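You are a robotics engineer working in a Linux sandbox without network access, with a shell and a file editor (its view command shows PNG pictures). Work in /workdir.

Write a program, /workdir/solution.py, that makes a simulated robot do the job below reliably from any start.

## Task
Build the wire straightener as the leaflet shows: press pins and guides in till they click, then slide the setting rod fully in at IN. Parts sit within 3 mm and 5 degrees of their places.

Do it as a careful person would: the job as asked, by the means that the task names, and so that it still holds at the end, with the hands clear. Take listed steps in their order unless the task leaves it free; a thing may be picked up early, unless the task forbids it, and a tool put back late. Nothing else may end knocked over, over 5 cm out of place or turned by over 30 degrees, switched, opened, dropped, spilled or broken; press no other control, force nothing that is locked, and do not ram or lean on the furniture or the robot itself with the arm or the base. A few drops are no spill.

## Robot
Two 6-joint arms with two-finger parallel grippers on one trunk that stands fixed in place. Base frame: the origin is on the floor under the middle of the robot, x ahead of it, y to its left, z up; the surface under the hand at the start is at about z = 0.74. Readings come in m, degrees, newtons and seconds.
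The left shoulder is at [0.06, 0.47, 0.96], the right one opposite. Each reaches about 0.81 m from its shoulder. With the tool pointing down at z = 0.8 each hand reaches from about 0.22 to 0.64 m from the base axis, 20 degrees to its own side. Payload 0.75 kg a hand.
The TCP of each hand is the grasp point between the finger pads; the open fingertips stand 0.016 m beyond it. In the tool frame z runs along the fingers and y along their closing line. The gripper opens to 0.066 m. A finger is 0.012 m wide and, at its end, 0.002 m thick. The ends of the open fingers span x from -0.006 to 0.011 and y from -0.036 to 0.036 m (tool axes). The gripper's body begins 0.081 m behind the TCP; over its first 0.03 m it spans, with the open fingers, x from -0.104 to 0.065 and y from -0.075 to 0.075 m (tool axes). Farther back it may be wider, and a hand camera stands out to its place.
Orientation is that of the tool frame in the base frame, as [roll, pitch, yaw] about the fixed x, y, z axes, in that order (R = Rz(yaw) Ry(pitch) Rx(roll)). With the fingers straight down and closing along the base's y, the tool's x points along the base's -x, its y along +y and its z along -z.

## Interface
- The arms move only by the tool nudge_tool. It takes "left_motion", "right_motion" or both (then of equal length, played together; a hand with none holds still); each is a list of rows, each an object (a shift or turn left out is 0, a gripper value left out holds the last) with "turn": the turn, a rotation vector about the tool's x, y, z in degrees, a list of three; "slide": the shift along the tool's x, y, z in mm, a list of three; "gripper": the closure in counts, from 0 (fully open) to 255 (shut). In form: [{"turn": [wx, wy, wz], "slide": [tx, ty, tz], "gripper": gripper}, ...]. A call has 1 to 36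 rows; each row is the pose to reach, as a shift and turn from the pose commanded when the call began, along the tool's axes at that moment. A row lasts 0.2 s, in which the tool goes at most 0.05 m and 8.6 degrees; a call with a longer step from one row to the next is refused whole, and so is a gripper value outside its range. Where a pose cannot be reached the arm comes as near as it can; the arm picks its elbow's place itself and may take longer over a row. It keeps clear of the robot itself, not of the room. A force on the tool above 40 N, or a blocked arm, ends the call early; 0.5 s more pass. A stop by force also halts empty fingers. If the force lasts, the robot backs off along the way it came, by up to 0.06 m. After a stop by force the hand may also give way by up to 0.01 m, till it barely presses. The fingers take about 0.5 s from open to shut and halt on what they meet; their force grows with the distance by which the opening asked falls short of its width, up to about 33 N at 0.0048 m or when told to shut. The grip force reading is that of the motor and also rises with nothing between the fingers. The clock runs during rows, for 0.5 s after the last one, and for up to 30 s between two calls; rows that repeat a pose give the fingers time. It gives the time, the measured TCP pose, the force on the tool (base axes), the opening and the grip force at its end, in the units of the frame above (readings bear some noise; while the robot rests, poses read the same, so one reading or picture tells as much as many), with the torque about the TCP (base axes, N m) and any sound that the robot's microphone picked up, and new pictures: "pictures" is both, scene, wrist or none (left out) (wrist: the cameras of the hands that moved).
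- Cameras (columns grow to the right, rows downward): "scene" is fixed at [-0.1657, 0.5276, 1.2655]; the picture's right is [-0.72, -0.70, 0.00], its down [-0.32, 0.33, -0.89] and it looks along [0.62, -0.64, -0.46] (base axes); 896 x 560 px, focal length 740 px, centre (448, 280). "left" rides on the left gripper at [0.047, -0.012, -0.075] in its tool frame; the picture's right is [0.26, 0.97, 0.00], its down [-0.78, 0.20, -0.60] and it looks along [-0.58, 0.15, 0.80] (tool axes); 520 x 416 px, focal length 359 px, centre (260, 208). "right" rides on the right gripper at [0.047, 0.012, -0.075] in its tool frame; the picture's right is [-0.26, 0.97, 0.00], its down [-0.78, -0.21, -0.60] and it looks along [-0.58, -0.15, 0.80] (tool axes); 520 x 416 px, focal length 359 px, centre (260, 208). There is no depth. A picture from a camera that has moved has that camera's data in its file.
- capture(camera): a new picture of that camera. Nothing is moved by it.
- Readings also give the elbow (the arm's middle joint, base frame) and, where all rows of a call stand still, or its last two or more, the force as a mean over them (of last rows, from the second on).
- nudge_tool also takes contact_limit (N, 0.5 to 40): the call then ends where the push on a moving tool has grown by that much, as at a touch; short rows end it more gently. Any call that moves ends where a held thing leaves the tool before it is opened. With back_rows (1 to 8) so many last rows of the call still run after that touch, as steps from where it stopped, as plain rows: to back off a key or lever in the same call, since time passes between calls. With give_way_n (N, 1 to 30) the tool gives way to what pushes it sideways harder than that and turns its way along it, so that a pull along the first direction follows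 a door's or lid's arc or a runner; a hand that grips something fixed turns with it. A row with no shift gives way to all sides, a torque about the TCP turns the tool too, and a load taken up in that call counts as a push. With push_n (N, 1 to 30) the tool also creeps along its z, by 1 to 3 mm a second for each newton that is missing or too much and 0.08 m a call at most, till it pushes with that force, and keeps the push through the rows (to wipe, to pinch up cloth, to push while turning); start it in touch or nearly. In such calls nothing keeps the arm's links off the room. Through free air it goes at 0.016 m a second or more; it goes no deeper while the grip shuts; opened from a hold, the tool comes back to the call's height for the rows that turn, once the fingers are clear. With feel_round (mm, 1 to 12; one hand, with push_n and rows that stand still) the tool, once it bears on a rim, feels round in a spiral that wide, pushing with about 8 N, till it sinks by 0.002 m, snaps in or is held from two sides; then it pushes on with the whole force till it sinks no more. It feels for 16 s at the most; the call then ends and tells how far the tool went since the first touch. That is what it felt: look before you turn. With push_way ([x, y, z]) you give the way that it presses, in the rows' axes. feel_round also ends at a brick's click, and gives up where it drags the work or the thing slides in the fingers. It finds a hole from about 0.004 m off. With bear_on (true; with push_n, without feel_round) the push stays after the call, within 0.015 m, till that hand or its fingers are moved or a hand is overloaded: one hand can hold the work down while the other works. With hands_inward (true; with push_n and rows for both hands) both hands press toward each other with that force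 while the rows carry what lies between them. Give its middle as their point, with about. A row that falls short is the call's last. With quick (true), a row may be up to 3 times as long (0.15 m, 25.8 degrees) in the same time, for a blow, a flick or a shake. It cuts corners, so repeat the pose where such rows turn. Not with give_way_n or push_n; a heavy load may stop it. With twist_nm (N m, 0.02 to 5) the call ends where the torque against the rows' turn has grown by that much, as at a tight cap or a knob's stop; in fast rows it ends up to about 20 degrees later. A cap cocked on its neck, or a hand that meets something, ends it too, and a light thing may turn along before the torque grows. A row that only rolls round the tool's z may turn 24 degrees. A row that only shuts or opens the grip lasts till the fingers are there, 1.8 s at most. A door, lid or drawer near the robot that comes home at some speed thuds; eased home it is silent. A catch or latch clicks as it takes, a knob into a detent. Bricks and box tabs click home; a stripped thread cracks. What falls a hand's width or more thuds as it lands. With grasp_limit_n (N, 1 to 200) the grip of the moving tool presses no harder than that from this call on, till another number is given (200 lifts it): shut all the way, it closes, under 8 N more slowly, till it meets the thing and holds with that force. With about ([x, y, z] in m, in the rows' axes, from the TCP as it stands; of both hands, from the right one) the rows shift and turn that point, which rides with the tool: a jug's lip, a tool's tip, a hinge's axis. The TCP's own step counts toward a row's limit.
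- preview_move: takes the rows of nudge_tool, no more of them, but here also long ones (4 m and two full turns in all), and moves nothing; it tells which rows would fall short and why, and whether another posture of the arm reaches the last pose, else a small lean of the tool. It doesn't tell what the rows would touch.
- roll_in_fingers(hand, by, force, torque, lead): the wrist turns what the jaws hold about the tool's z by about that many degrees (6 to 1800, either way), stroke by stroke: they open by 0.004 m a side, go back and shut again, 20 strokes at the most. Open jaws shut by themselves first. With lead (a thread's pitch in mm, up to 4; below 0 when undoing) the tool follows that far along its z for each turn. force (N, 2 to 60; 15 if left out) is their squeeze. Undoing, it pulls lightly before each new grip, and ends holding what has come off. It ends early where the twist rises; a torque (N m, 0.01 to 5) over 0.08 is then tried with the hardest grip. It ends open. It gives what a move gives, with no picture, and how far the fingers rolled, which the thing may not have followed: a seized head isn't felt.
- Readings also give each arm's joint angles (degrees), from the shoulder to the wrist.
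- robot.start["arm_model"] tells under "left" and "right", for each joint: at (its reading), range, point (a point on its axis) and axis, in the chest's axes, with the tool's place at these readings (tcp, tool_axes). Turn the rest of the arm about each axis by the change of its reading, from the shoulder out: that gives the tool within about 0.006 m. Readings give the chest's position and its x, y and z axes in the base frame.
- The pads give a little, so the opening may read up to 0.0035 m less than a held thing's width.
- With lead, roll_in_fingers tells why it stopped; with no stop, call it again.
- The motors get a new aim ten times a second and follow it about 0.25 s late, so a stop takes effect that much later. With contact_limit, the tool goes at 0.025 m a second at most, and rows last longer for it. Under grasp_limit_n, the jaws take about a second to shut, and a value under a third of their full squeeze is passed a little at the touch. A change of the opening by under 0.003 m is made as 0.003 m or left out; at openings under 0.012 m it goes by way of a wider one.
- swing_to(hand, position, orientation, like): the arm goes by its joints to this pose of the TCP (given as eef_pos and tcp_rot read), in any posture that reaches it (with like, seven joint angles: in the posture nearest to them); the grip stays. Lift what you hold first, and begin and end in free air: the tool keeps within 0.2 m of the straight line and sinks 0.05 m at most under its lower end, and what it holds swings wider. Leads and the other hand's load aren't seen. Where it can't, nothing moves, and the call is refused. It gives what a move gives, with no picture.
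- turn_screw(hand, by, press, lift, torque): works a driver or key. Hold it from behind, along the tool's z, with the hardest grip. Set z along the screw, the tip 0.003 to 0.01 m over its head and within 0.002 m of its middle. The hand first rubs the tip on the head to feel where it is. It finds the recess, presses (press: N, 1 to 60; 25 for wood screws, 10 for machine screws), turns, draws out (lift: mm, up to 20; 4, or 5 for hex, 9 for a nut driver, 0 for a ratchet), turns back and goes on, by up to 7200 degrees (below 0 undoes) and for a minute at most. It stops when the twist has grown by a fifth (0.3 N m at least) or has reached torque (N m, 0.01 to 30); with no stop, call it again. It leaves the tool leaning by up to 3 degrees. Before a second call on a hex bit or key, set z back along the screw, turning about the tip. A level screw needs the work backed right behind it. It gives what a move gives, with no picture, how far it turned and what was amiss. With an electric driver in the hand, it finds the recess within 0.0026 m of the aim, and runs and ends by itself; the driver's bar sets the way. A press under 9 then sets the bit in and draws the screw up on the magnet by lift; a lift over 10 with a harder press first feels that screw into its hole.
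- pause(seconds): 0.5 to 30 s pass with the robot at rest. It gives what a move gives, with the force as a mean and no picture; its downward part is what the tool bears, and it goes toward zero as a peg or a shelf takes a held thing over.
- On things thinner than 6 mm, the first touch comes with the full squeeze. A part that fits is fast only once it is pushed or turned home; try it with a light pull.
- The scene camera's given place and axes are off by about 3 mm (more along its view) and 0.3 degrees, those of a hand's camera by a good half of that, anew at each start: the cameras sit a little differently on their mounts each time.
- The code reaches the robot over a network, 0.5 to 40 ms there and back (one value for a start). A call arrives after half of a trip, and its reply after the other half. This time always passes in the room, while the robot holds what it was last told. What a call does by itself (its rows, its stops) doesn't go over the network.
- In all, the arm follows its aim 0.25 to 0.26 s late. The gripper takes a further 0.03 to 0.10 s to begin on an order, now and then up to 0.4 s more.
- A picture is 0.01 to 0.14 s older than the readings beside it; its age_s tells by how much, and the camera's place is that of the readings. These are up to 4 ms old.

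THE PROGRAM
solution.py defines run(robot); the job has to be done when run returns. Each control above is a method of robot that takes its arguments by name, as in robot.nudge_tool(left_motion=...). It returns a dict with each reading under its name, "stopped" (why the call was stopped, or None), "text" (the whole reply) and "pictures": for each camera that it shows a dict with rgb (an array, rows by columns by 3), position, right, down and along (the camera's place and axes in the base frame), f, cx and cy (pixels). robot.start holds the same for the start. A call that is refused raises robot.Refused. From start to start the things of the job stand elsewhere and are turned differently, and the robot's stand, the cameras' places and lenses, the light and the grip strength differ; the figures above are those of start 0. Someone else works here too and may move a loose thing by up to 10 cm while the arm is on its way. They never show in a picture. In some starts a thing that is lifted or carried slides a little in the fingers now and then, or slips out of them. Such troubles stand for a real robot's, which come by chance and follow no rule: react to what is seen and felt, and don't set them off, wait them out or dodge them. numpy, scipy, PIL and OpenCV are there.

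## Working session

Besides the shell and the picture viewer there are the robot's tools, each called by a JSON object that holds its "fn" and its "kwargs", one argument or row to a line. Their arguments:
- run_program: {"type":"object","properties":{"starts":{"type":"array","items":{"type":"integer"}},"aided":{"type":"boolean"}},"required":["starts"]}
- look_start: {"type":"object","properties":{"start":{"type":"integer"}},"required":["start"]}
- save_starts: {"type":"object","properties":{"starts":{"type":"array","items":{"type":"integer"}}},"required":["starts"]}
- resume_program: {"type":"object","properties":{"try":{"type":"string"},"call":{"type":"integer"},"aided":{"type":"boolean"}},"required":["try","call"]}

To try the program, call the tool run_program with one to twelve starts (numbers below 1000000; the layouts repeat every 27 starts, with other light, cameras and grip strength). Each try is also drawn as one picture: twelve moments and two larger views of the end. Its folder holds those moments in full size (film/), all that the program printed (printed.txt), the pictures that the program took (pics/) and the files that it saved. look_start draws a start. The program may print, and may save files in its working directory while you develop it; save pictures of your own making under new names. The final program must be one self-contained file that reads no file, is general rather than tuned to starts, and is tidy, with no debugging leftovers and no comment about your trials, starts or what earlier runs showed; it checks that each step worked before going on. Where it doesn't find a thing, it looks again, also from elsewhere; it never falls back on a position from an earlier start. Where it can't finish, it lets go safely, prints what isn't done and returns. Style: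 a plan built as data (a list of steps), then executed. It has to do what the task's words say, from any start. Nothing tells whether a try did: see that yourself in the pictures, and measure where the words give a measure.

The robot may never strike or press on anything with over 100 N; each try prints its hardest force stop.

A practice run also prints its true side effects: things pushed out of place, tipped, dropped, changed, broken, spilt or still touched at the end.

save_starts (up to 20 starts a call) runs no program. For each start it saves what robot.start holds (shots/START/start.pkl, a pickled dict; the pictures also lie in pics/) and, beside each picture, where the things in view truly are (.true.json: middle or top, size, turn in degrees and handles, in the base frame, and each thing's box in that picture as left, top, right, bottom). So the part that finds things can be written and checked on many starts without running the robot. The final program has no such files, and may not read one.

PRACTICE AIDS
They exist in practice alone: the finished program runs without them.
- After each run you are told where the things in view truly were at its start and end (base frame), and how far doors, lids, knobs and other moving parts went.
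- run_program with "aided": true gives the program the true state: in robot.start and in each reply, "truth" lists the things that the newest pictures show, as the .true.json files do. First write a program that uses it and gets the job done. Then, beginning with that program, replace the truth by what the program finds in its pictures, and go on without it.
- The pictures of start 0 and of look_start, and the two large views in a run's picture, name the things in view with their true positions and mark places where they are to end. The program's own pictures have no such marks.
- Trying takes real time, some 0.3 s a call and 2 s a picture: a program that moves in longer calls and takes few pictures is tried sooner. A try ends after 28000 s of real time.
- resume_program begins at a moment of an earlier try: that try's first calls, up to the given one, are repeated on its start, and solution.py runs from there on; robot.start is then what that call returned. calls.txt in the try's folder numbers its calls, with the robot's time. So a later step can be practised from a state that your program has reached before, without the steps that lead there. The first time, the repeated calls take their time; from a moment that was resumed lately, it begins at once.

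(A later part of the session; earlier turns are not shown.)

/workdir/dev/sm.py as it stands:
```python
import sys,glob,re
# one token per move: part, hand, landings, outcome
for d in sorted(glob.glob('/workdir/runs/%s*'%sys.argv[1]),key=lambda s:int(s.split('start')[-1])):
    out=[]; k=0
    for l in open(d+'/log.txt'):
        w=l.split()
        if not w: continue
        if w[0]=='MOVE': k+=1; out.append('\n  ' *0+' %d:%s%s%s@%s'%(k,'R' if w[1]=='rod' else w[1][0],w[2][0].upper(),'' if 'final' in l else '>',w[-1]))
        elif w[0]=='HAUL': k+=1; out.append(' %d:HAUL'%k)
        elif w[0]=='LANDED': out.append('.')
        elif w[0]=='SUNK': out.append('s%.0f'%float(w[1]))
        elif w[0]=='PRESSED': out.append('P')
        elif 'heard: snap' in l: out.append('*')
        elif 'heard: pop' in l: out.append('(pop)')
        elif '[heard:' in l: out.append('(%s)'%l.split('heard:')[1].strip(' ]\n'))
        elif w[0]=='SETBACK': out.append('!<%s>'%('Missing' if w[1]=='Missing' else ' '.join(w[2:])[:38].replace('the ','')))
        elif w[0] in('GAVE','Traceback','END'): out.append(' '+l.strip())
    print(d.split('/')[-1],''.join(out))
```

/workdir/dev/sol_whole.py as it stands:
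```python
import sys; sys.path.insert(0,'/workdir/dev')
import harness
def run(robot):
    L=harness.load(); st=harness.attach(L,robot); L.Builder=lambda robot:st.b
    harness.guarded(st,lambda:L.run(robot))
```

```bash
cd /workdir/dev && cat ../dbg/p1_a.txt ../dbg/p1_b.txt
```

```text
17 51s 4 bL1/20 bL0/20 bL0/20 bL0/20 bL60/14 rL0/17 rL1/16 rL0/16 rL21/15 rL36/14[0.86 0.23 290] pL19/19pl0 pL30/18pl0 pL54/15[0.87 0.50 290]pl0 pR24/15pl0 pR36/9pl0 (10.0) gR>15/15 (10.0) gL30/11pl0 (9.2) gL>35/13 (9.2) gR50/12pl10 (-inf) Hl75 (9.3) roL>10/21 (9.3) roR9/18<0>!postpr50
0 43s 4 bL44/15 bR35/18 bR36/15 bR32/11 bL*25/13 rL45/12 rR30/14 rL36/14 rL45/8 rL30/15 pL35/16pl40 pR35/18pr30 pR40/17pr30 pL40/15pr20 pR27/12pl20 (-inf) Hr-28 (3.2) Hr-56 (5.7) gR>*2/13 (5.7) gR>45/16 (5.7) gR30/15pr30 (9.6) gR>46/14 (9.6) gR40/14pl10 (9.2) roL14/19<33>pl53
1 46s 3 bR35/18 bL44/16 bL45/15 bL40/16 bL*T41/12 rR35/13 rL45/12 rL>4/17 rR35/14 rL35/14 rL40/9 pR35/18pr30 pR44/18pr30 pR19/19pr20 pR29/16pr20 pR27/10pr10 (-inf) Hr-145 (4.5) gR>1/18 (4.5) gL45/13pl40 (9.4) gR33/15pr10 (-inf) Hl-131 (-inf) Hl-105 (9.1) roL14/19<91>pl53
2 57s 3 bR5/20 bR16/19 bL25/18 bL40/17 bL35/15 rL22/14 rL41/14 rL24/15 rL44/11 rL30/12 pR5/20pr0 pR29/15pr10 pR35/15pr20 pR25/9pr0 pR>*23/20 pR49/18pr10 (10.0) gR30/10pr0 (8.8) gR>0/16 (8.8) gR40/14pl10 (9.3) roL18/19<84>pl60
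3 45s 3 bR35/17 bL31/18 bL20/18 bL35/17 bL20/13 rL41/14 rL29/15 rL20/16 rL29/14 rL30/12 pR35/18pr30 pR29/16pl30 pL50/14pl20 pR31/15pl20 pR42/11pl10 (6.7) gR>1/18 (6.7) gR40/12pr20 (9.1) gR>*45/9 (9.1) gL30/11pl10 (9.3) roL14/19<37>pl60
4 52s 5 bR35/18 bR25/19 bR25/19 bL>25/22 bR20/19 bL44/15 rR11/17 rR41/11 rL28/13 rL>30/18 rR15/16 rL44/12 pR35/18pr30 pR20/19pr20 pR35/17pr20 pR44/16pr10 pR42/12pr0 (-inf) Hl-0 (-inf) Hr-28 (5.4) gR>*30/14 (5.4) gR45/14pr20 (9.1) gR>30/14 (9.1) gR45/12pr0 (-inf) Hr-47 (9.3) roL14/19<36>pl30
5 45s 4 bR36/18 bR20/19 bR11/19 bR45/14 bR55/10[0.85 0.44 290] rR30/14 rR19/15 rR9/16 rR40/12 rL>28/16 rR15/15[0.94 0.38 290] pR35/18pr30 pR19/19pr20 pR10/20pr10 pR26/13pr20 pR>30/17 pR49/18pr10 (-inf) Hr-77 (10.0) gR29/11pr0 (6.4) gR>15/16 (6.4) gL45/11pr20 (9.3) roL18/19<76>pl60
6 46s 2 bL40/17 bL30/18 bL15/19[0.97 0.44 290] bL25/18 bL60/15 rL35/13 rL25/15 rL20/15 rL26/14 rL14/15 pR35/18pr30 pL45/17pl20 pL34/16pl10 pR35/18pl20 pL24/16pl10 (6.6) gR31/16pr20 (9.4) gR>34/17 (9.4) gL20/18pl0 (9.3) roL14/19<32>pl60
7 48s 5 bL20/19[0.96 0.44 290] bL15/19 bL4/20 bL29/18 bL30/13 rL20/15 rL9/16 rL35/15 rL31/13 rL31/12 pL20/19pl20 pL30/19pl10 pL34/16pl0 pR>4/21 pL49/17pl10 pR>15/21 pL59/17pl0 (5.0) gR>*45/11 (5.0) gL45/13pl20 (9.9) gR>0/18 (9.9) gL30/12pl0 (9.3) roL11/19<16>pl60
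8 59s 5 bR35/18 bL25/19 bL40/16 bL35/16 bR*35/12 rL51/16 rL26/15 rR20/15 rL29/12 rL10/16 pL39/17pr30 pR39/17pl20 pR28/15pr20 pR26/15pr20 pL>39/16 pL59/18pl10 (-inf) Hr134 (2.7) Hr124 (7.5) gR>*30/16 (7.5) gR0/17pr10 (9.6) gR>*1/9 (9.6) gR>45/19 (9.6) gL5/19pl0 (8.7) roR18/18<30>pr61
9 49s 5 bR30/18 bL40/17 bL30/18 bR45/14 bR>5/17 bR35/18 rR29/15 rL40/14 rL31/15 rL40/11 rL>*30/13 rL30/14 pR25/19pr30 pR40/18pr40 pR26/13pl20 pR19/10pr20 pR>*11/19 pR44/18pl20 (8.2) gR30/11pr10 (8.3) gR>*25/13 (8.3) gL30/13pl10 (9.2) roL14/19<34>pl60
10 51s 6 bL41/17 bL39/17 bL30/19 bR40/16 bL29/18 rL40/14 rL35/12 rL30/14 rL45/11 rL30/13 pR>40/20 pL39/17pl40 pR24/14pl40 pR>35/19 pL39/16pl20 pR41/17pr40 pR>27/20 pL44/17pl30 (5.6) gR>47/14 (5.6) gL50/11pl30 (7.7) gR>*30/12 (7.7) gR50/11pr30 (-inf) Hl-91 (9.3) roL14/19<37>pl60
11 46s 5 bL40/17 bR30/18 bR20/19 bL34/17 bL*50/11 rL35/14 rL45/11 rL>30/17 rR20/15 rL40/12 rL46/8 pR40/17pr40 pR30/18pr30 pR15/19pr20 pR24/16pr30 pR29/14pr10 (5.0) gR>*0/13 (5.0) gR>45/15 (5.0) gL35/15pl30 (9.4) gR>30/14 (9.4) gR40/12pr10 (9.3) roL18/19<83>pl53
12 35s 3 clear: rL>*46/9 bL40/18 bL25/19 bL15/19[0.96 0.44 290] bL25/15 bL30/12 rL40/14 rL31/15 rL19/15 rL24/14 rL15/15 pR35/18pr30 pL44/17pl20 pL29/16pl10 pR30/18pl20 pR34/16pl10 (6.8) gR41/16pr20 (9.4) gR>1/17 (9.4) gL30/12pl10 (9.3) roL14/19<34>pl60
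13 51s 2 bR15/19 bL30/18 bL15/19 bL30/18 bL15/19 rR16/15 rL60/16 rL20/15 rL30/12 rL21/14 pR15/19pr10 pR25/19pr20 pR35/18pl10 pR41/16pr10 pR44/15pl10 (9.4) gR30/11pr0 (9.5) gR>0/16 (9.5) gL30/11pl0 (9.1) roL14/19<91>pl60
14 41s 2 bR35/17 bL40/16 bL35/17 bL*T40/12 bR*T50/11 rR36/14 rL11/16 rL34/14 rL45/11 rL30/13 pR35/18pr30 pR45/16pl40 pL30/16pl30 pR45/15pr30 pR27/10pl30 (5.8) gR35/11pr20 (7.2) gR>0/17 (7.2) gL35/12pl20 (9.3) roL18/19<36>pl60
15 52s 6 bL40/17 bR24/19 bR15/19 bR40/15 bR>32/18 bR10/19 rL36/14 rR26/15 rL>5/17 rR35/14 rL40/12 rL45/7 pR35/18pr30 pR25/19pr20 pR26/12pr10 pR27/12pr20 pR>20/18 pR49/18pr10 (6.4) gR>2/17 (6.4) gL40/11pl20 (9.4) gR>15/16 (9.4) gR30/11pr0 (9.3) roL18/19<84>pl60
16 48s 6 bR35/18 bL35/17 bL40/16 bL20/19 bR46/10 rL20/12 rL35/14 rR45/11 rL20/15 rL>29/13 rR56/15 pR30/18pr30 pR35/18pr30 pR26/14pr20 pR42/13pl20 pR>4/21 pR44/18pl20 (5.7) gR>*5/12 (5.7) gR>40/17 (5.7) gR25/15pr20 (9.5) gR>31/12 (9.5) gL40/9pl10 (9.1) roL13/19<34>pl50
18 62s 3 bR9/20 bL15/19 bL5/20 bR10/19 bR20/19 rR24/18 rL14/16 rL6/16 rL15/15 rL20/15 pR10/20pr10 pR19/19pl10 pR39/17pl0 pL35/13pl10 pR>11/17 pR49/18pl0 (9.9) gR29/12pr0 (9.9) gR>35/18 (9.9) gL0/20pl0 (9.0) roL14/19<95>pl60
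19 53s 3 bL34/18 bL20/19 bL20/19 bL10/20 bL6/19 rL1/14 rL20/15 rL21/14 rL10/16 rL16/15 pL40/17pl30 pL34/16pl20 pR40/17pl20 pR45/16pl10 pR44/16pl10 (-inf) Hl-163 (3.5) Hl-137 (5.8) gR>21/19 (5.8) gL20/16pl20 (9.1) gR>*1/17 (9.1) gR55/11pl10 (-inf) Hl-118 (8.3) roL0/18<75>pl61
20 46s 5 bR1/20 bR10/20[0.97 0.44 290] bR20/19 bR40/12!post bR*25/13 rR20/15 rR40/12 rL>4/18 rR15/16 rL>1/18 rR10/16 rL>35/17 rR5/15 pR0/20pr0 pR49/18pr10 pR29/16[0.67 0.62 290]pr10 pR24/16!postpr0 pR30/15pr0 (9.9) gR30/11pr0 (6.9) gR>*30/12 (6.9) gR15/17pr10 (7.9) roL27/18<77>pl53
21 51s 3 bR20/19 bL24/19 bL15/19 bL30/18 bL45/13 rR19/15 rL25/15 rL16/15 rL30/13 rL20/14 pR14/19pr20 pR25/19pl20 pR40/18pl10 pR19/15pr10 pR26/9pl10 (9.1) gR>0/18 (9.1) gR45/12pr10 (9.6) gR>30/12 (9.6) gL30/11pl0 (9.1) roL14/19<88>pl60
22 42s 2 bR35/18 bL40/17 bL30/18 bL35/17 bL45/12 rR35/14 rL6/16 rL0/17 rR35/13 rL30/14 pR30/18pr30 pR39/16pl40 pR29/15pl20 pR30/15pr20 pR19/14pl20 (6.3) gR30/10pr20 (8.3) gR>1/16 (8.3) gL45/10pl20 (9.1) roL14/19<32>pl60
23 52s 5 bL35/18 bR25/19 bL>4/22 bR20/19 bL34/18 bL>30/18 bR15/19 rL34/14 rR25/15 rL>4/17 rR20/15 rL35/13 rL40/8 pR35/18pl30 pR25/19pr20 pR45/18pr10 pR54/16pr20 !![540.71 -55.7  762.  ]!! (7.1) gR>1/17 (7.1) gL40/11pl20 (9.4) gR34/11pr10 (9.2) roL14/19<96>pl60
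24 47s 3 bL40/17 bR40/16 bR30/18 bL35/15 bL45/13 rL35/13 rR44/12 rL>15/17 rR30/14 rL39/13 rL41/8 pL34/16pl40 pR40/17pr40 pR30/18pr30 pR40/17pl30 pR29/16pr20 (5.1) gR>30/14 (5.1) gL30/14pl30 (7.6) gR30/11pr20 (9.1) roL22/19<82>pl53
25 45s 4 bR40/16 bL30/18 bL21/19 bR40/13 bR>5/20 bL20/19 rL0/16 rL7/18 rL20/15 rL40/12 rL45/11 pR40/18pr40 pR34/17pl30 pR24/14pl20 pR34/18pl30 pR34/16pl20 (5.1) gR>*33/13 (5.1) gR30/13pr30 (9.4) gR>*26/14 (9.4) gL35/13pl10 (9.2) roL14/19<27>pl60
26 52s 3 bL25/19 bL10/20 bL1/20 bL14/19 bL35/17 rL24/15 rL10/16 rL1/17 rL14/15 rL0/16 pL25/19pl20 pL35/18pl10 pL45/16[0.93 0.25 290]pl0 pR26/14pl10 pR>15/17 pR39/17pl0 (8.0) gR30/11pr10 (10.0) gR>31/14 (10.0) gL35/11pl0 (9.0) roL0/19<33>pl60
```

```bash
cd /workdir && mkdir -p old/v25 && cp src/* old/v25/ && cp dev/sol_whole.py solution.py && df -h . | tail -1 && free -m | head -2
```

```text
/dev/vda        252G   11G   72G  13% /
               total        used        free      shared  buff/cache   available
Mem:            3984         390        3257          13         605        3594
```

{"fn": "run_program", "kwargs": {
  "starts": [1070,1069,1055,1056,1060,1068,1071,1073,1075,1077]
}}

```text
start 1070: the program ran to its end; ended at 1717 s after 735 calls; force stops 0; side effects: none; picture: runs/027_start1070/film.png
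truly, at the start (base frame, m): orange straightener bed middle [0.486, 0.145, 0.751], turned 86.0 degrees; long bronze bush middle [0.565, 0.234, 0.75], turned 57.0 degrees; white grooved roller middle [0.668, 0.394, 0.747], turned 89.0 degrees; long bronze bush middle [0.553, 0.424, 0.748], turned -179.0 degrees; white grooved roller middle [0.467, 0.283, 0.763], turned -143.0 degrees; long bronze bush middle [0.452, 0.432, 0.75], turned -87.0 degrees; white grooved roller middle [0.341, 0.425, 0.747], turned -47.0 degrees; long bronze bush middle [0.305, 0.234, 0.75], turned -7.0 degrees; white grooved roller middle [0.642, 0.161, 0.747], turned -67.0 degrees; long bronze bush middle [0.56, 0.333, 0.766], turned 66.0 degrees; white grooved roller middle [0.607, 0.35, 0.763], turned 99.0 degrees; red-handled setting rod middle [0.37, 0.143, 0.77], turned -179.0 degrees; steel axle pin middle [0.322, -0.004, 0.749], turned 143.0 degrees; steel axle pin middle [0.363, -0.165, 0.749], turned -34.0 degrees; steel axle pin middle [0.444, -0.012, 0.764], turned 53.0 degrees; steel axle pin middle [0.436, -0.157, 0.749], turned -59.0 degrees
truly, at the end (base frame, m): orange straightener bed middle [0.486, 0.145, 0.751], turned 86.0 degrees; long bronze bush middle [0.505, 0.169, 0.768], turned 142.0 degrees; white grooved roller middle [0.472, 0.196, 0.769], turned -134.0 degrees; long bronze bush middle [0.465, 0.096, 0.768], turned 21.0 degrees; white grooved roller middle [0.505, 0.169, 0.769], turned -139.0 degrees; long bronze bush middle [0.472, 0.196, 0.768], turned -53.0 degrees; white grooved roller middle [0.501, 0.119, 0.769], turned 140.0 degrees; long bronze bush middle [0.47, 0.149, 0.768], turned 109.0 degrees; white grooved roller middle [0.471, 0.152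, 0.781], turned -32.0 degrees; long bronze bush middle [0.502, 0.119, 0.768], turned -122.0 degrees; white grooved roller middle [0.422, 0.154, 0.747], turned 85.0 degrees; red-handled setting rod middle [0.37, 0.143, 0.77], turned -179.0 degrees; steel axle pin middle [0.322, -0.004, 0.749], turned 143.0 degrees; steel axle pin middle [0.363, -0.165, 0.749], turned -34.0 degrees; steel axle pin middle [0.444, -0.012, 0.764], turned 53.0 degrees; steel axle pin middle [0.436, -0.157, 0.749], turned -59.0 degrees
GAVE UP (dev limit)

start 1069: the program ran to its end; ended at 2051 s after 1282 calls; force stops 0; side effects: none; picture: runs/027_start1069/film.png
truly, at the start (base frame, m): orange straightener bed middle [0.542, -0.009, 0.751], turned -62.0 degrees; long bronze bush middle [0.319, 0.136, 0.75], turned -112.0 degrees; white grooved roller middle [0.429, 0.275, 0.747], turned -23.0 degrees; long bronze bush middle [0.304, -0.011, 0.75], turned 35.0 degrees; white grooved roller middle [0.43, 0.152, 0.763], turned -144.0 degrees; long bronze bush middle [0.351, 0.095, 0.748], turned -172.0 degrees; white grooved roller middle [0.546, 0.266, 0.755], turned -87.0 degrees; long bronze bush middle [0.671, 0.284, 0.75], turned 178.0 degrees; white grooved roller middle [0.651, 0.164, 0.757], turned 11.0 degrees; long bronze bush middle [0.554, 0.204, 0.766], turned 0.0 degrees; white grooved roller middle [0.354, 0.236, 0.763], turned 42.0 degrees; red-handled setting rod middle [0.394, -0.007, 0.77], turned -180.0 degrees; steel axle pin middle [0.338, -0.187, 0.749], turned -71.0 degrees; steel axle pin middle [0.414, -0.297, 0.749], turned -56.0 degrees; steel axle pin middle [0.444, -0.105, 0.749], turned 143.0 degrees; steel axle pin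 middle [0.444, -0.228, 0.764], turned -75.0 degrees
truly, at the end (base frame, m): orange straightener bed middle [0.527, -0.007, 0.751], turned -70.0 degrees; white grooved roller middle [0.518, -0.036, 0.769], turned 124.0 degrees; white grooved roller middle [0.502, 0.011, 0.769], turned 29.0 degrees; white grooved roller middle [0.543, -0.001, 0.769], turned -61.0 degrees; red-handled setting rod middle [0.508, 0.037, 0.781], turned -161.0 degrees; steel axle pin middle [0.502, 0.011, 0.768], turned -119.0 degrees; brass wire guide middle [0.553, -0.081, 0.765], turned 110.0 degrees; brass wire guide middle [0.499, 0.07, 0.774], turned 103.0 degrees; blue kit board middle [0.49, 0.185, 0.748], turned -90.0 degrees; blue kit board middle [0.395, -0.015, 0.756], turned -90.0 degrees; red timer cam middle [0.368, -0.388, 0.762], turned -101.0 degrees; flanged bronze bush middle [0.37, -0.453, 0.754], turned -84.0 degrees; yellow timer cam middle [0.429, -0.45, 0.763], turned -72.0 degrees; white top bearing middle [0.43, -0.387, 0.756], turned 34.0 degrees; brass cam collar middle [0.49, -0.453, 0.76], turned 53.0 degrees; black timer cam middle [0.489, -0.389, 0.762], turned -98.0 degrees
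GAVE UP (dev limit)

start 1055: the program ran to its end; ended at 1860 s after 1207 calls; force stops 0; side effects: none; picture: runs/027_start1055/film.png
truly, at the start (base frame, m): orange straightener bed middle [0.49, -0.055, 0.751], turned -90.0 degrees; long bronze bush middle [0.281, 0.032, 0.75], turned -20.0 degrees; white grooved roller middle [0.569, 0.22, 0.747], turned -98.0 degrees; long bronze bush middle [0.281, 0.235, 0.75], turned -69.0 degrees; white grooved roller middle [0.337, 0.166, 0.763], turned 159.0 degrees; long bronze bush middle [0.608, 0.048, 0.75], turned -91.0 degrees; white grooved roller middle [0.482, 0.162, 0.763], turned -165.0 degrees; long bronze bush middle [0.338, 0.232, 0.75], turned 32.0 degrees; white grooved roller middle [0.273, 0.183, 0.755], turned 68.0 degrees; long bronze bush middle [0.403, -0.129, 0.75], turned -2.0 degrees; red-handled setting rod middle [0.351, -0.052, 0.77], turned 178.0 degrees; steel axle pin middle [0.283, -0.154, 0.749], turned 64.0 degrees; steel axle pin middle [0.317, -0.344, 0.749], turned 98.0 degrees; steel axle pin middle [0.394, -0.212, 0.764], turned 53.0 degrees; steel axle pin middle [0.382, -0.353, 0.749], turned -43.0 degrees; steel axle pin middle [0.421, -0.171, 0.749], turned -175.0 degrees
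truly, at the end (base frame, m): orange straightener bed middle [0.49, -0.055, 0.751], turned -90.0 degrees; white grooved roller middle [0.508, -0.105, 0.769], turned -47.0 degrees; white grooved roller middle [0.508, -0.055, 0.769], turned -80.0 degrees; white grooved roller middle [0.472, -0.03, 0.769], turned -90.0 degrees; white grooved roller middle [0.508, -0.005, 0.769], turned 129.0 degrees; white grooved roller middle [0.472, -0.08, 0.769], turned -113.0 degrees; red-handled setting rod middle [0.49, -0.044, 0.769], turned 180.0 degrees; steel axle pin middle [0.507, -0.005, 0.768], turned -66.0 degrees; steel axle pin middle [0.507, -0.105, 0.769], turned 150.0 degrees; steel axle pin middle [0.473, -0.08, 0.768], turned 153.0 degrees; steel axle pin middle [0.507, -0.055, 0.768], turned -140.0 degrees; steel axle pin middle [0.473, -0.03, 0.768], turned -150.0 degrees; brass wire guide middle [0.49, -0.134, 0.765], turned -90.0 degrees; brass wire guide middle [0.49, 0.024, 0.765], turned 90.0 degrees; white top bearing middle [0.38, -0.437, 0.756], turned 34.0 degrees; red timer cam middle [0.318, -0.438, 0.762], turned -101.0 degrees
The wire straightener is built; 7 of its 7 pins and guides were heard to click.

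start 1056: the program ran to its end; ended at 1365 s after 929 calls; force stops 0; side effects: none; picture: runs/027_start1056/film.png
truly, at the start (base frame, m): orange straightener bed middle [0.54, 0.045, 0.751], turned -90.0 degrees; long bronze bush middle [0.462, -0.013, 0.75], turned -38.0 degrees; white grooved roller middle [0.622, 0.093, 0.747], turned 93.0 degrees; long bronze bush middle [0.657, 0.153, 0.75], turned 47.0 degrees; white grooved roller middle [0.531, 0.331, 0.747], turned 130.0 degrees; long bronze bush middle [0.34, 0.06, 0.75], turned -126.0 degrees; white grooved roller middle [0.366, 0.199, 0.763], turned 172.0 degrees; long bronze bush middle [0.393, 0.319, 0.75], turned -38.0 degrees; white grooved roller middle [0.561, 0.174, 0.763], turned 35.0 degrees; long bronze bush middle [0.655, 0.229, 0.75], turned -137.0 degrees; white grooved roller middle [0.467, 0.258, 0.763], turned -122.0 degrees; red-handled setting rod middle [0.408, 0.04, 0.77], turned -180.0 degrees; steel axle pin middle [0.335, -0.088, 0.749], turned -81.0 degrees; steel axle pin middle [0.337, -0.256, 0.749], turned 166.0 degrees; steel axle pin middle [0.444, -0.112, 0.764], turned 53.0 degrees; steel axle pin middle [0.413, -0.246, 0.749], turned 121.0 degrees
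truly, at the end (base frame, m): orange straightener bed middle [0.541, 0.045, 0.751], turned -91.0 degrees; white grooved roller middle [0.523, 0.02, 0.769], turned 92.0 degrees; white grooved roller middle [0.523, 0.07, 0.769], turned -161.0 degrees; white grooved roller middle [0.558, -0.006, 0.769], turned -40.0 degrees; white grooved roller middle [0.559, 0.094, 0.769], turned 28.0 degrees; white grooved roller middle [0.558, 0.044, 0.769], turned 47.0 degrees; red-handled setting rod middle [0.541, 0.056, 0.769], turned 179.0 degrees; steel axle pin middle [0.523, 0.02, 0.768], turned -122.0 degrees; steel axle pin middle [0.558, 0.044, 0.768], turned -153.0 degrees; steel axle pin middle [0.559, 0.094, 0.768], turned 7.0 degrees; steel axle pin middle [0.524, 0.07, 0.768], turned -143.0 degrees; steel axle pin middle [0.557, -0.006, 0.768], turned -43.0 degrees; brass wire guide middle [0.539, -0.034, 0.765], turned -91.0 degrees; brass wire guide middle [0.542, 0.124, 0.765], turned 89.0 degrees; flanged bronze bush middle [0.37, -0.403, 0.754], turned -84.0 degrees; yellow timer cam middle [0.429, -0.401, 0.763], turned -72.0 degrees
The wire straightener is built; 7 of its 7 pins and guides were heard to click.

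start 1060: the program ran to its end; ended at 1486 s after 871 calls; force stops 0; side effects: none; picture: runs/027_start1060/film.png
truly, at the start (base frame, m): orange straightener bed middle [0.552, 0.145, 0.751], turned -89.0 degrees; long bronze bush middle [0.482, 0.223, 0.75], turned 76.0 degrees; white grooved roller middle [0.617, 0.448, 0.747], turned 69.0 degrees; white grooved roller middle [0.642, 0.167, 0.747], turned 131.0 degrees; long bronze bush middle [0.492, 0.298, 0.766], turned -10.0 degrees; white grooved roller middle [0.298, 0.422, 0.757], turned -133.0 degrees; long bronze bush middle [0.697, 0.404, 0.75], turned -107.0 degrees; white grooved roller middle [0.45, 0.063, 0.747], turned 98.0 degrees; long bronze bush middle [0.592, 0.272, 0.748], turned 8.0 degrees; white grooved roller middle [0.627, 0.389, 0.757], turned -88.0 degrees; red-handled setting rod middle [0.382, 0.163, 0.77], turned 174.0 degrees; steel axle pin middle [0.323, 0.023, 0.749], turned 18.0 degrees; steel axle pin middle [0.384, -0.137, 0.749], turned 0.0 degrees; steel axle pin middle [0.444, -0.012, 0.764], turned 53.0 degrees; steel axle pin middle [0.568, -0.15, 0.749], turned 173.0 degrees; steel axle pin middle [0.506, -0.012, 0.764], turned -120.0 degrees
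truly, at the end (base frame, m): orange straightener bed middle [0.521, 0.124, 0.751], turned -73.0 degrees; white grooved roller middle [0.538, 0.129, 0.769], turned 125.0 degrees; white grooved roller middle [0.512, 0.095, 0.769], turned 149.0 degrees; white grooved roller middle [0.523, 0.177, 0.769], turned -139.0 degrees; white grooved roller middle [0.552, 0.081, 0.769], turned 122.0 degrees; white grooved roller middle [0.498, 0.143, 0.769], turned -170.0 degrees; red-handled setting rod middle [0.382, 0.163, 0.77], turned 174.0 degrees; steel axle pin middle [0.538, 0.129, 0.768], turned 98.0 degrees; steel axle pin middle [0.512, 0.095, 0.769], turned 155.0 degrees; steel axle pin middle [0.523, 0.177, 0.77], turned -62.0 degrees; steel axle pin middle [0.498, 0.143, 0.768], turned 145.0 degrees; steel axle pin middle [0.552, 0.081, 0.768], turned -122.0 degrees; brass wire guide middle [0.353, 0.31, 0.762], turned -146.0 degrees; aluminium bearing bridge middle [0.395, -0.455, 0.764], turned -90.0 degrees; grey kit board middle [0.395, -0.455, 0.75], turned -90.0 degrees; flanged bronze bush middle [0.37, -0.303, 0.754], turned -84.0 degrees
GAVE UP (dev limit)

start 1068: the program ran to its end; ended at 1437 s after 962 calls; force stops 0; side effects: none; picture: runs/027_start1068/film.png
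truly, at the start (base frame, m): orange straightener bed middle [0.54, -0.055, 0.751], turned -90.0 degrees; long bronze bush middle [0.6, -0.142, 0.75], turned 88.0 degrees; white grooved roller middle [0.509, 0.224, 0.747], turned 135.0 degrees; long bronze bush middle [0.476, -0.113, 0.75], turned 4.0 degrees; white grooved roller middle [0.427, 0.228, 0.747], turned 130.0 degrees; long bronze bush middle [0.503, -0.17, 0.748], turned 1.0 degrees; white grooved roller middle [0.31, 0.222, 0.747], turned 167.0 degrees; long bronze bush middle [0.617, -0.036, 0.75], turned 101.0 degrees; white grooved roller middle [0.591, 0.157, 0.763], turned 76.0 degrees; long bronze bush middle [0.682, 0.217, 0.75], turned 136.0 degrees; white grooved roller middle [0.312, 0.028, 0.747], turned -136.0 degrees; red-handled setting rod middle [0.395, -0.057, 0.77], turned -180.0 degrees; steel axle pin middle [0.382, -0.212, 0.764], turned 158.0 degrees; steel axle pin middle [0.381, -0.362, 0.749], turned 16.0 degrees; steel axle pin middle [0.464, -0.153, 0.749], turned 9.0 degrees; steel axle pin middle [0.542, -0.324, 0.749], turned -173.0 degrees
truly, at the end (base frame, m): orange straightener bed middle [0.54, -0.055, 0.751], turned -90.0 degrees; white grooved roller middle [0.522, -0.08, 0.769], turned -135.0 degrees; white grooved roller middle [0.558, -0.005, 0.769], turned -149.0 degrees; white grooved roller middle [0.558, -0.055, 0.769], turned 16.0 degrees; white grooved roller middle [0.523, -0.03, 0.769], turned 143.0 degrees; white grooved roller middle [0.558, -0.105, 0.769], turned -165.0 degrees; red-handled setting rod middle [0.54, -0.044, 0.769], turned -180.0 degrees; steel axle pin middle [0.557, -0.055, 0.768], turned 13.0 degrees; steel axle pin middle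 [0.523, -0.03, 0.768], turned -98.0 degrees; steel axle pin middle [0.557, -0.005, 0.768], turned -120.0 degrees; steel axle pin middle [0.523, -0.08, 0.768], turned -135.0 degrees; steel axle pin middle [0.557, -0.105, 0.769], turned -112.0 degrees; brass wire guide middle [0.54, -0.134, 0.765], turned -90.0 degrees; brass wire guide middle [0.54, 0.024, 0.765], turned 90.0 degrees; red timer cam middle [0.368, -0.438, 0.762], turned -101.0 degrees; white top bearing middle [0.43, -0.437, 0.756], turned 34.0 degrees
The wire straightener is built; 7 of its 7 pins and guides were heard to click.

start 1071: the program ran to its end; ended at 199 s after 79 calls; force stops 0; side effects: none; picture: runs/027_start1071/film.png
truly, at the start (base frame, m): orange straightener bed middle [0.458, 0.014, 0.751], turned -89.0 degrees; long bronze bush middle [0.279, -0.123, 0.75], turned -126.0 degrees; white grooved roller middle [0.285, 0.119, 0.757], turned 22.0 degrees; long bronze bush middle [0.506, 0.277, 0.75], turned -54.0 degrees; white grooved roller middle [0.569, 0.247, 0.763], turned -99.0 degrees; long bronze bush middle [0.298, -0.012, 0.75], turned 90.0 degrees; white grooved roller middle [0.552, 0.087, 0.747], turned 41.0 degrees; long bronze bush middle [0.255, -0.026, 0.75], turned 151.0 degrees; white grooved roller middle [0.446, 0.214, 0.763], turned 171.0 degrees; long bronze bush middle [0.53, -0.147, 0.766], turned 100.0 degrees; white grooved roller middle [0.35, 0.28, 0.747], turned 154.0 degrees; red-handled setting rod middle [0.344, -0.007, 0.77], turned 180.0 degrees; steel axle pin middle [0.332, -0.162, 0.764], turned 158.0 degrees; steel axle pin middle [0.29, -0.18, 0.749], turned 88.0 degrees; steel axle pin middle [0.394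, -0.162, 0.764], turned 53.0 degrees; steel axle pin middle [0.398, -0.313, 0.749], turned -67.0 degrees
truly, at the end (base frame, m): long bronze bush middle [0.279, -0.123, 0.75], turned -126.0 degrees; long bronze bush middle [0.506, 0.277, 0.75], turned -54.0 degrees; white grooved roller middle [0.446, 0.214, 0.763], turned 171.0 degrees; long bronze bush middle [0.53, -0.147, 0.766], turned 100.0 degrees; white grooved roller middle [0.35, 0.28, 0.747], turned 154.0 degrees; red-handled setting rod middle [0.344, -0.007, 0.77], turned 180.0 degrees; steel axle pin middle [0.332, -0.162, 0.764], turned 158.0 degrees; steel axle pin middle [0.29, -0.18, 0.749], turned 88.0 degrees; steel axle pin middle [0.394, -0.162, 0.764], turned 53.0 degrees; steel axle pin middle [0.398, -0.313, 0.749], turned -67.0 degrees; brass wire guide middle [0.479, -0.199, 0.762], turned -54.0 degrees; yellow timer cam middle [0.379, -0.451, 0.763], turned -72.0 degrees; white top bearing middle [0.38, -0.387, 0.756], turned 34.0 degrees; red timer cam middle [0.318, -0.388, 0.762], turned -101.0 degrees; flanged bronze bush middle [0.32, -0.453, 0.754], turned -84.0 degrees; brass cam collar middle [0.44, -0.453, 0.76], turned 53.0 degrees
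Not done: map the bench.
Not done: move parts away that the work would hem in.
Not done: set the five bushes into the bed (5 left).
Not done: put a roller on each bush (5 left).
Not done: press the five axle pins in till they click (5 left).
Not done: press the two wire guides in till they click (2 left).
Not done: make sure that all pins and guides have clicked.
Not done: slide the setting rod fully in at IN.
Not done: make sure that the rod has lifted no pin or guide.

start 1073: the program ran to its end; ended at 1511 s after 1016 calls; force stops 0; side effects: none; picture: runs/027_start1073/film.png
truly, at the start (base frame, m): orange straightener bed middle [0.54, -0.155, 0.751], turned -90.0 degrees; long bronze bush middle [0.53, -0.039, 0.75], turned 74.0 degrees; white grooved roller middle [0.5, 0.127, 0.747], turned 3.0 degrees; long bronze bush middle [0.652, -0.087, 0.75], turned -130.0 degrees; white grooved roller middle [0.414, 0.129, 0.747], turned -131.0 degrees; long bronze bush middle [0.382, -0.027, 0.766], turned 3.0 degrees; white grooved roller middle [0.381, 0.069, 0.763], turned -79.0 degrees; long bronze bush middle [0.369, 0.008, 0.766], turned -34.0 degrees; white grooved roller middle [0.523, 0.053, 0.763], turned 117.0 degrees; long bronze bush middle [0.454, 0.013, 0.766], turned 164.0 degrees; white grooved roller middle [0.604, 0.097, 0.763], turned 7.0 degrees; red-handled setting rod middle [0.387, -0.157, 0.77], turned -174.0 degrees; steel axle pin middle [0.329, -0.225, 0.749], turned -88.0 degrees; steel axle pin middle [0.395, -0.448, 0.749], turned -119.0 degrees; steel axle pin middle [0.444, -0.312, 0.764], turned 53.0 degrees; steel axle pin middle [0.586, -0.445, 0.749], turned 79.0 degrees
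truly, at the end (base frame, m): orange straightener bed middle [0.54, -0.155, 0.751], turned -90.0 degrees; white grooved roller middle [0.522, -0.13, 0.769], turned 92.0 degrees; white grooved roller middle [0.522, -0.18, 0.769], turned 180.0 degrees; white grooved roller middle [0.558, -0.105, 0.769], turned -102.0 degrees; white grooved roller middle [0.558, -0.155, 0.769], turned 178.0 degrees; white grooved roller middle [0.558, -0.205, 0.769], turned 42.0 degrees; red-handled setting rod middle [0.54, -0.144, 0.769], turned 180.0 degrees; steel axle pin middle [0.557, -0.155, 0.768], turned -160.0 degrees; steel axle pin middle [0.523, -0.18, 0.769], turned 117.0 degrees; steel axle pin middle [0.557, -0.105, 0.768], turned 60.0 degrees; steel axle pin middle [0.557, -0.205, 0.768], turned 130.0 degrees; steel axle pin middle [0.523, -0.13, 0.768], turned 138.0 degrees; brass wire guide middle [0.54, -0.076, 0.765], turned -90.0 degrees; brass wire guide middle [0.54, -0.234, 0.765], turned -90.0 degrees; red timer cam middle [0.368, -0.538, 0.762], turned -101.0 degrees; white top bearing middle [0.43, -0.537, 0.756], turned 34.0 degrees
The wire straightener is built; 7 of its 7 pins and guides were heard to click.

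start 1075: the program ran to its end; ended at 1350 s after 878 calls; force stops 0; side effects: none; picture: runs/027_start1075/film.png
truly, at the start (base frame, m): orange straightener bed middle [0.56, 0.004, 0.751], turned -87.0 degrees; long bronze bush middle [0.63, 0.037, 0.75], turned 149.0 degrees; white grooved roller middle [0.468, 0.065, 0.747], turned -119.0 degrees; long bronze bush middle [0.349, 0.09, 0.75], turned 83.0 degrees; white grooved roller middle [0.483, 0.182, 0.763], turned 91.0 degrees; long bronze bush middle [0.383, -0.136, 0.766], turned -130.0 degrees; white grooved roller middle [0.552, 0.267, 0.755], turned 41.0 degrees; long bronze bush middle [0.641, 0.286, 0.75], turned 24.0 degrees; white grooved roller middle [0.647, -0.12, 0.747], turned 162.0 degrees; long bronze bush middle [0.432, 0.141, 0.766], turned 98.0 degrees; white grooved roller middle [0.391, 0.266, 0.755], turned 112.0 degrees; red-handled setting rod middle [0.394, -0.007, 0.77], turned 180.0 degrees; steel axle pin middle [0.319, -0.178, 0.749], turned 17.0 degrees; steel axle pin middle [0.338, -0.298, 0.749], turned 119.0 degrees; steel axle pin middle [0.444, -0.162, 0.764], turned 53.0 degrees; steel axle pin middle [0.523, -0.318, 0.749], turned -146.0 degrees
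truly, at the end (base frame, m): orange straightener bed middle [0.56, 0.004, 0.751], turned -87.0 degrees; white grooved roller middle [0.581, -0.045, 0.769], turned -142.0 degrees; white grooved roller middle [0.541, 0.028, 0.769], turned -25.0 degrees; white grooved roller middle [0.578, 0.005, 0.769], turned 18.0 degrees; white grooved roller middle [0.544, -0.022, 0.769], turned 133.0 degrees; white grooved roller middle [0.575, 0.054, 0.769], turned -25.0 degrees; red-handled setting rod middle [0.56, 0.015, 0.769], turned -177.0 degrees; steel axle pin middle [0.544, -0.022, 0.768], turned 170.0 degrees; steel axle pin middle [0.575, 0.055, 0.768], turned -126.0 degrees; steel axle pin middle [0.58, -0.045, 0.768], turned -178.0 degrees; steel axle pin middle [0.542, 0.028, 0.768], turned -169.0 degrees; steel axle pin middle [0.577, 0.005, 0.768], turned -137.0 degrees; brass wire guide middle [0.564, -0.075, 0.765], turned -87.0 degrees; brass wire guide middle [0.556, 0.083, 0.765], turned -87.0 degrees; red timer cam middle [0.368, -0.388, 0.762], turned -101.0 degrees; flanged bronze bush middle [0.37, -0.453, 0.754], turned -84.0 degrees
The wire straightener is built; 7 of its 7 pins and guides were heard to click.

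start 1077: the program ran to its end; ended at 1351 s after 881 calls; force stops 0; side effects: none; picture: runs/027_start1077/film.png
truly, at the start (base frame, m): orange straightener bed middle [0.579, -0.013, 0.751], turned -95.0 degrees; long bronze bush middle [0.481, -0.098, 0.75], turned -138.0 degrees; white grooved roller middle [0.39, 0.205, 0.763], turned 163.0 degrees; long bronze bush middle [0.481, 0.184, 0.766], turned -119.0 degrees; white grooved roller middle [0.432, 0.281, 0.747], turned -39.0 degrees; long bronze bush middle [0.455, -0.003, 0.75], turned -149.0 degrees; white grooved roller middle [0.341, 0.138, 0.763], turned 142.0 degrees; long bronze bush middle [0.504, 0.269, 0.748], turned 179.0 degrees; white grooved roller middle [0.324, 0.055, 0.747], turned -52.0 degrees; long bronze bush middle [0.325, 0.236, 0.75], turned -157.0 degrees; white grooved roller middle [0.619, 0.154, 0.763], turned 172.0 degrees; red-handled setting rod middle [0.394, -0.007, 0.77], turned -180.0 degrees; steel axle pin middle [0.326, -0.092, 0.749], turned -33.0 degrees; steel axle pin middle [0.382, -0.228, 0.764], turned 173.0 degrees; steel axle pin middle [0.444, -0.162, 0.764], turned 53.0 degrees; steel axle pin middle [0.452, -0.301, 0.749], turned -167.0 degrees
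truly, at the end (base frame, m): orange straightener bed middle [0.579, -0.013, 0.751], turned -95.0 degrees; white grooved roller middle [0.601, 0.035, 0.769], turned -22.0 degrees; white grooved roller middle [0.564, 0.013, 0.769], turned 73.0 degrees; white grooved roller middle [0.597, -0.014, 0.769], turned 127.0 degrees; white grooved roller middle [0.593, -0.064, 0.769], turned -45.0 degrees; long bronze bush middle [0.564, 0.014, 0.768], turned 140.0 degrees; white grooved roller middle [0.56, -0.036, 0.769], turned 72.0 degrees; red-handled setting rod middle [0.58, -0.002, 0.769], turned 175.0 degrees; steel axle pin middle [0.601, 0.035, 0.768], turned 176.0 degrees; steel axle pin middle [0.597, -0.014, 0.768], turned 17.0 degrees; steel axle pin middle [0.592, -0.064, 0.768], turned 175.0 degrees; steel axle pin middle [0.56, -0.036, 0.768], turned 175.0 degrees; steel axle pin middle [0.564, 0.014, 0.769], turned -28.0 degrees; brass wire guide middle [0.586, 0.066, 0.765], turned -95.0 degrees; brass wire guide middle [0.572, -0.092, 0.765], turned -95.0 degrees; red timer cam middle [0.368, -0.388, 0.762], turned -101.0 degrees
The wire straightener is built; 7 of its 7 pins and guides were heard to click.
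```

```bash
cd /workdir && python dev/sm.py 027; grep -n "dev limit" -B8 -A3 dev/harness.py; cat runs/027_start1071/log.txt | head -40
```

```text
027_start1055  1:bR@71.s4 2:bR@150.s5 3:bL@197.s4 4:bL@248.s4 5:bL@308.s4 6:rL@343.s14 7:rL@388.s15 8:rL@437.s15 9:rL@483.s15 10:rL@540.s14 11:pR@585!<bed is not where it was> 12:rL>@630 13:rR@678.....!<roller does not go in> 14:rR>@817 15:bL>@866 16:bR@906.s4 17:rR@955.s16 18:rR@1009.s14 19:pR@1057!<stopped in row 6 (right hand): hel> 20:pR@1099.s22*P 21:pR@1176.s20*P 22:pR@1257.s25*P 23:pR>@1330 24:pR@1366.s20*P 25:pR>@1452 26:pR@1488.s20*P 27:gR@1578.s9*P 28:gR>@1648 29:gR@1686.s8*P 30:RL@1767 END cpu 240 sim 1860 calls 1207 rss 373
027_start1056  1:bR@69.s4 2:bL@140.s4 3:bL@185.s4 4:bL@224.s4 5:bL@260.s4 6:rL@305.s15 7:rL@368.s14 8:rL@420!<Missing> 9:rL@448.s14 10:rL@508..s16 11:rL@587.s16 12:pL@634.s24*P 13:pR@721.s20*P 14:pR@811.s20*P 15:pR@887.s20*P 16:pR@974.s20*P 17:gR>@1054 18:gR@1088.s9*P 19:gR>@1159 20:gL@1190.s8*P 21:RL@1265 END cpu 153 sim 1365 calls 929 rss 309
027_start1060  1:bL@68.s3 2:bL@143.s4 3:bL@193.s4 4:bL@240.s4 5:bL@281.s4 6:rL@328.s16 7:rL@372.s15 8:rL@416.s14 9:rL@464.s16 10:rL@511.s15 11:pL@567!<stopped in row 6 (left hand): held>!<Missing> 12:pL@611.s21*P 13:pL@682.s23*P 14:pL>@756 15:pL@786..s20*P 16:pR>@884 17:pL@920.s20*P 18:pR>@1003 19:pL@1048.s19*P 20:gR>@1143!<fingers missed guide> 21:gL>@1202 22:gL@1239!<stopped in row 5 (left hand): held>!<Missing> 23:HAUL 24:gL>@1350!<guide lies otherwise than thought> 25:gL>@1386!<no free way for left arm> 26:gL>@1415!<no free way for left arm> 27:gL>@1448!<no free way for left arm> 28:gL>@1480!<no free way for left arm> GAVE UP END cpu 214 sim 1486 calls 871 rss 433
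027_start1068  1:bR@62.s5 2:bR@138.s4 3:bL@191.s4 4:bR@244.s4 5:bR>@294 6:bR@330.s4 7:rR@380.s14 8:rL@434.s16 9:rL@492.s1.s15 10:rL@568.s15 11:rL@625.s15 12:pR@685.s21*P 13:pR@771.s23*P 14:pR@852.s20*P 15:pR@929.s21*P 16:pR>@1023 17:pR@1055.s21*P 18:gR@1138.s8*P 19:gR>@1214 20:gL@1257.s8*P 21:RL@1340 END cpu 149 sim 1437 calls 962 rss 340
027_start1069  1:bR@67.s5 2:bL@148.s4 3:bL@188.s5 4:bL@237.s5 5:bR@287.s5 6:rL@338.s16 7:rL@406.s15 8:rR@455.s14 9:rL@508.s16 10:rL>@564 11:rR@598.s16 12:pR@659.s19*P 13:pR@745.s20*P 14:pR@826.s24*P 15:pR@904!<fingers missed pin> 16:pR>@951 17:pR@985.s20*P 18:pR>@1082 19:pR@1117.s20*P 20:gR>@1197 21:gR>@1235 22:gR@1270!<stopped in row 6 (right hand): hel> 23:HAUL 24:gR@1380!<stopped in row 6 (right hand): hel> 25:gR>@1421!<fingers missed guide> 26:gR>@1462!<Missing> 27:gR@1490.s8*P 28:gR>@1560 29:gL@1592.s2.s6*PPP 30:RL@1750(pop)*!<Missing>!<Missing>!<Missing>(pop)*!<Missing> 31:RL>@2032(pop)!<stopped in row 18 (left hand): hel> GAVE UP END cpu 232 sim 2051 calls 1282 rss 430
027_start1070  1:bL@63.s4 2:bL@144.s4 3:bL@211.s5 4:bL@258.s4 5:bL@319.s4 6:rL@370.s16 7:rL@410!<Missing> 8:rL@514.s16 9:rL@573.s16 10:rL@632.s4!<Missing> 11:rL@786.!<something is in way of roller>!<Missing>!<Missing>!<Missing>!<Missing>!<Missing>!<Missing>!<Missing>!<Missing>!<Missing>!<Missing> GAVE UP END cpu 366 sim 1717 calls 735 rss 441
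027_start1071 !<cameras could not be calibrated>!<cameras could not be calibrated>!<cameras could not be calibrated> END cpu 23 sim 199 calls 79 rss 187
027_start1073  1:bR@67.s4 2:bR@139.s6 3:bR@180.s4 4:bR@225.s4 5:bR@275.s4 6:rR@309.s16 7:rR@362.s14 8:rL>@410 9:rR@447!<Missing> 10:rR@488.s15 11:rL>@551 12:rR@590.s16 13:rL>@652 14:rR@688.s16 15:pR@738.s20*P 16:pR@814.s20*P 17:pR@910.s21*P 18:pR@974.s21*P 19:pR@1061.s22*P 20:gR>@1139 21:gR@1175.s8*P 22:gR>@1241!<stopped in row 15 (right hand): he> 23:gR@1288.s6*P 24:RL@1381 END cpu 194 sim 1511 calls 1016 rss 416
027_start1075  1:bR@65.s4 2:bL@139.s4 3:bL@198.s4 4:bL@244.s4 5:bL@290.s4 6:rR@336.s15 7:rL@385.s14 8:rL@438.s15 9:rR@485.s14 10:rL@534.s16 11:pR@588.s20*P 12:pR@679.s20*P 13:pR@768.s20*P 14:pR@874.s26*P 15:pR@959.s26*P 16:gR@1040.s6*P 17:gR>@1128 18:gL@1168.s8*P 19:RL@1248 END cpu 139 sim 1350 calls 878 rss 313
027_start1077  1:bL@69.s4 2:bR@147.s4 3:bR@197.s4 4:bL@262.s5 5:bL@315.s4 6:rL@367.s15 7:rR@426.s16 8:rR@480.s15 9:rL@537.s15 10:rL@593.s15 11:pL@637.s24*P 12:pR@713.s20*P 13:pR@800.s20*P 14:pR@874.s20*P 15:pR@958.s20*P 16:gR>@1037 17:gL@1074.s6*P 18:gR@1158.s8*P 19:RL@1244 END cpu 151 sim 1351 calls 881 rss 345
74-        os.makedirs('/workdir/dbg/starts',exist_ok=True); st.origin='/workdir/dbg/starts/%d_%d.pkl'%(time.time(),abs(hash(tuple(robot.start['left_eef_pos'])))%10**8)
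75-        pickle.dump(dict(start={k:v for k,v in robot.start.items() if k!='truth'}),open(st.origin,'wb'))
76-    return st
77-def dump(L,e,views,name):
78-    cv2=L.cv2; s={k:v for k,v in e.rig.robot.start.items() if k!='truth'}
79-    pickle.dump(dict(state(L,e),start=s,views=[(None if v.arm is None else e.arms.index(v.arm),v.joints,v.pose,cv2.imencode('.png',v.rgb)[1],v.focal,v.centre,[(b.corners,b.planes) for b in v.blockers]) for v in views]),open(name,'wb'))
80-def guarded(st,fn):
81-    try: fn()
82:    except GiveUp: print('GAVE UP',file=st.f); print('GAVE UP (dev limit)')
83-    except Exception: print(traceback.format_exc(),file=st.f,flush=True); print('EXCEPTION')
84-    finally:
85-        pickle.dump(st.calls,open('calls.pkl','wb')); print('END cpu %.0f sim %.0f calls %d rss %d'%(time.process_time(),st.b.rig.reply['time_s'],st.count,__import__('resource').getrusage(0).ru_maxrss/1024),file=st.f,flush=True)
SETBACK Setback the cameras could not be calibrated
SETBACK Setback the cameras could not be calibrated
SETBACK Setback the cameras could not be calibrated
END cpu 23 sim 199 calls 79 rss 187
```

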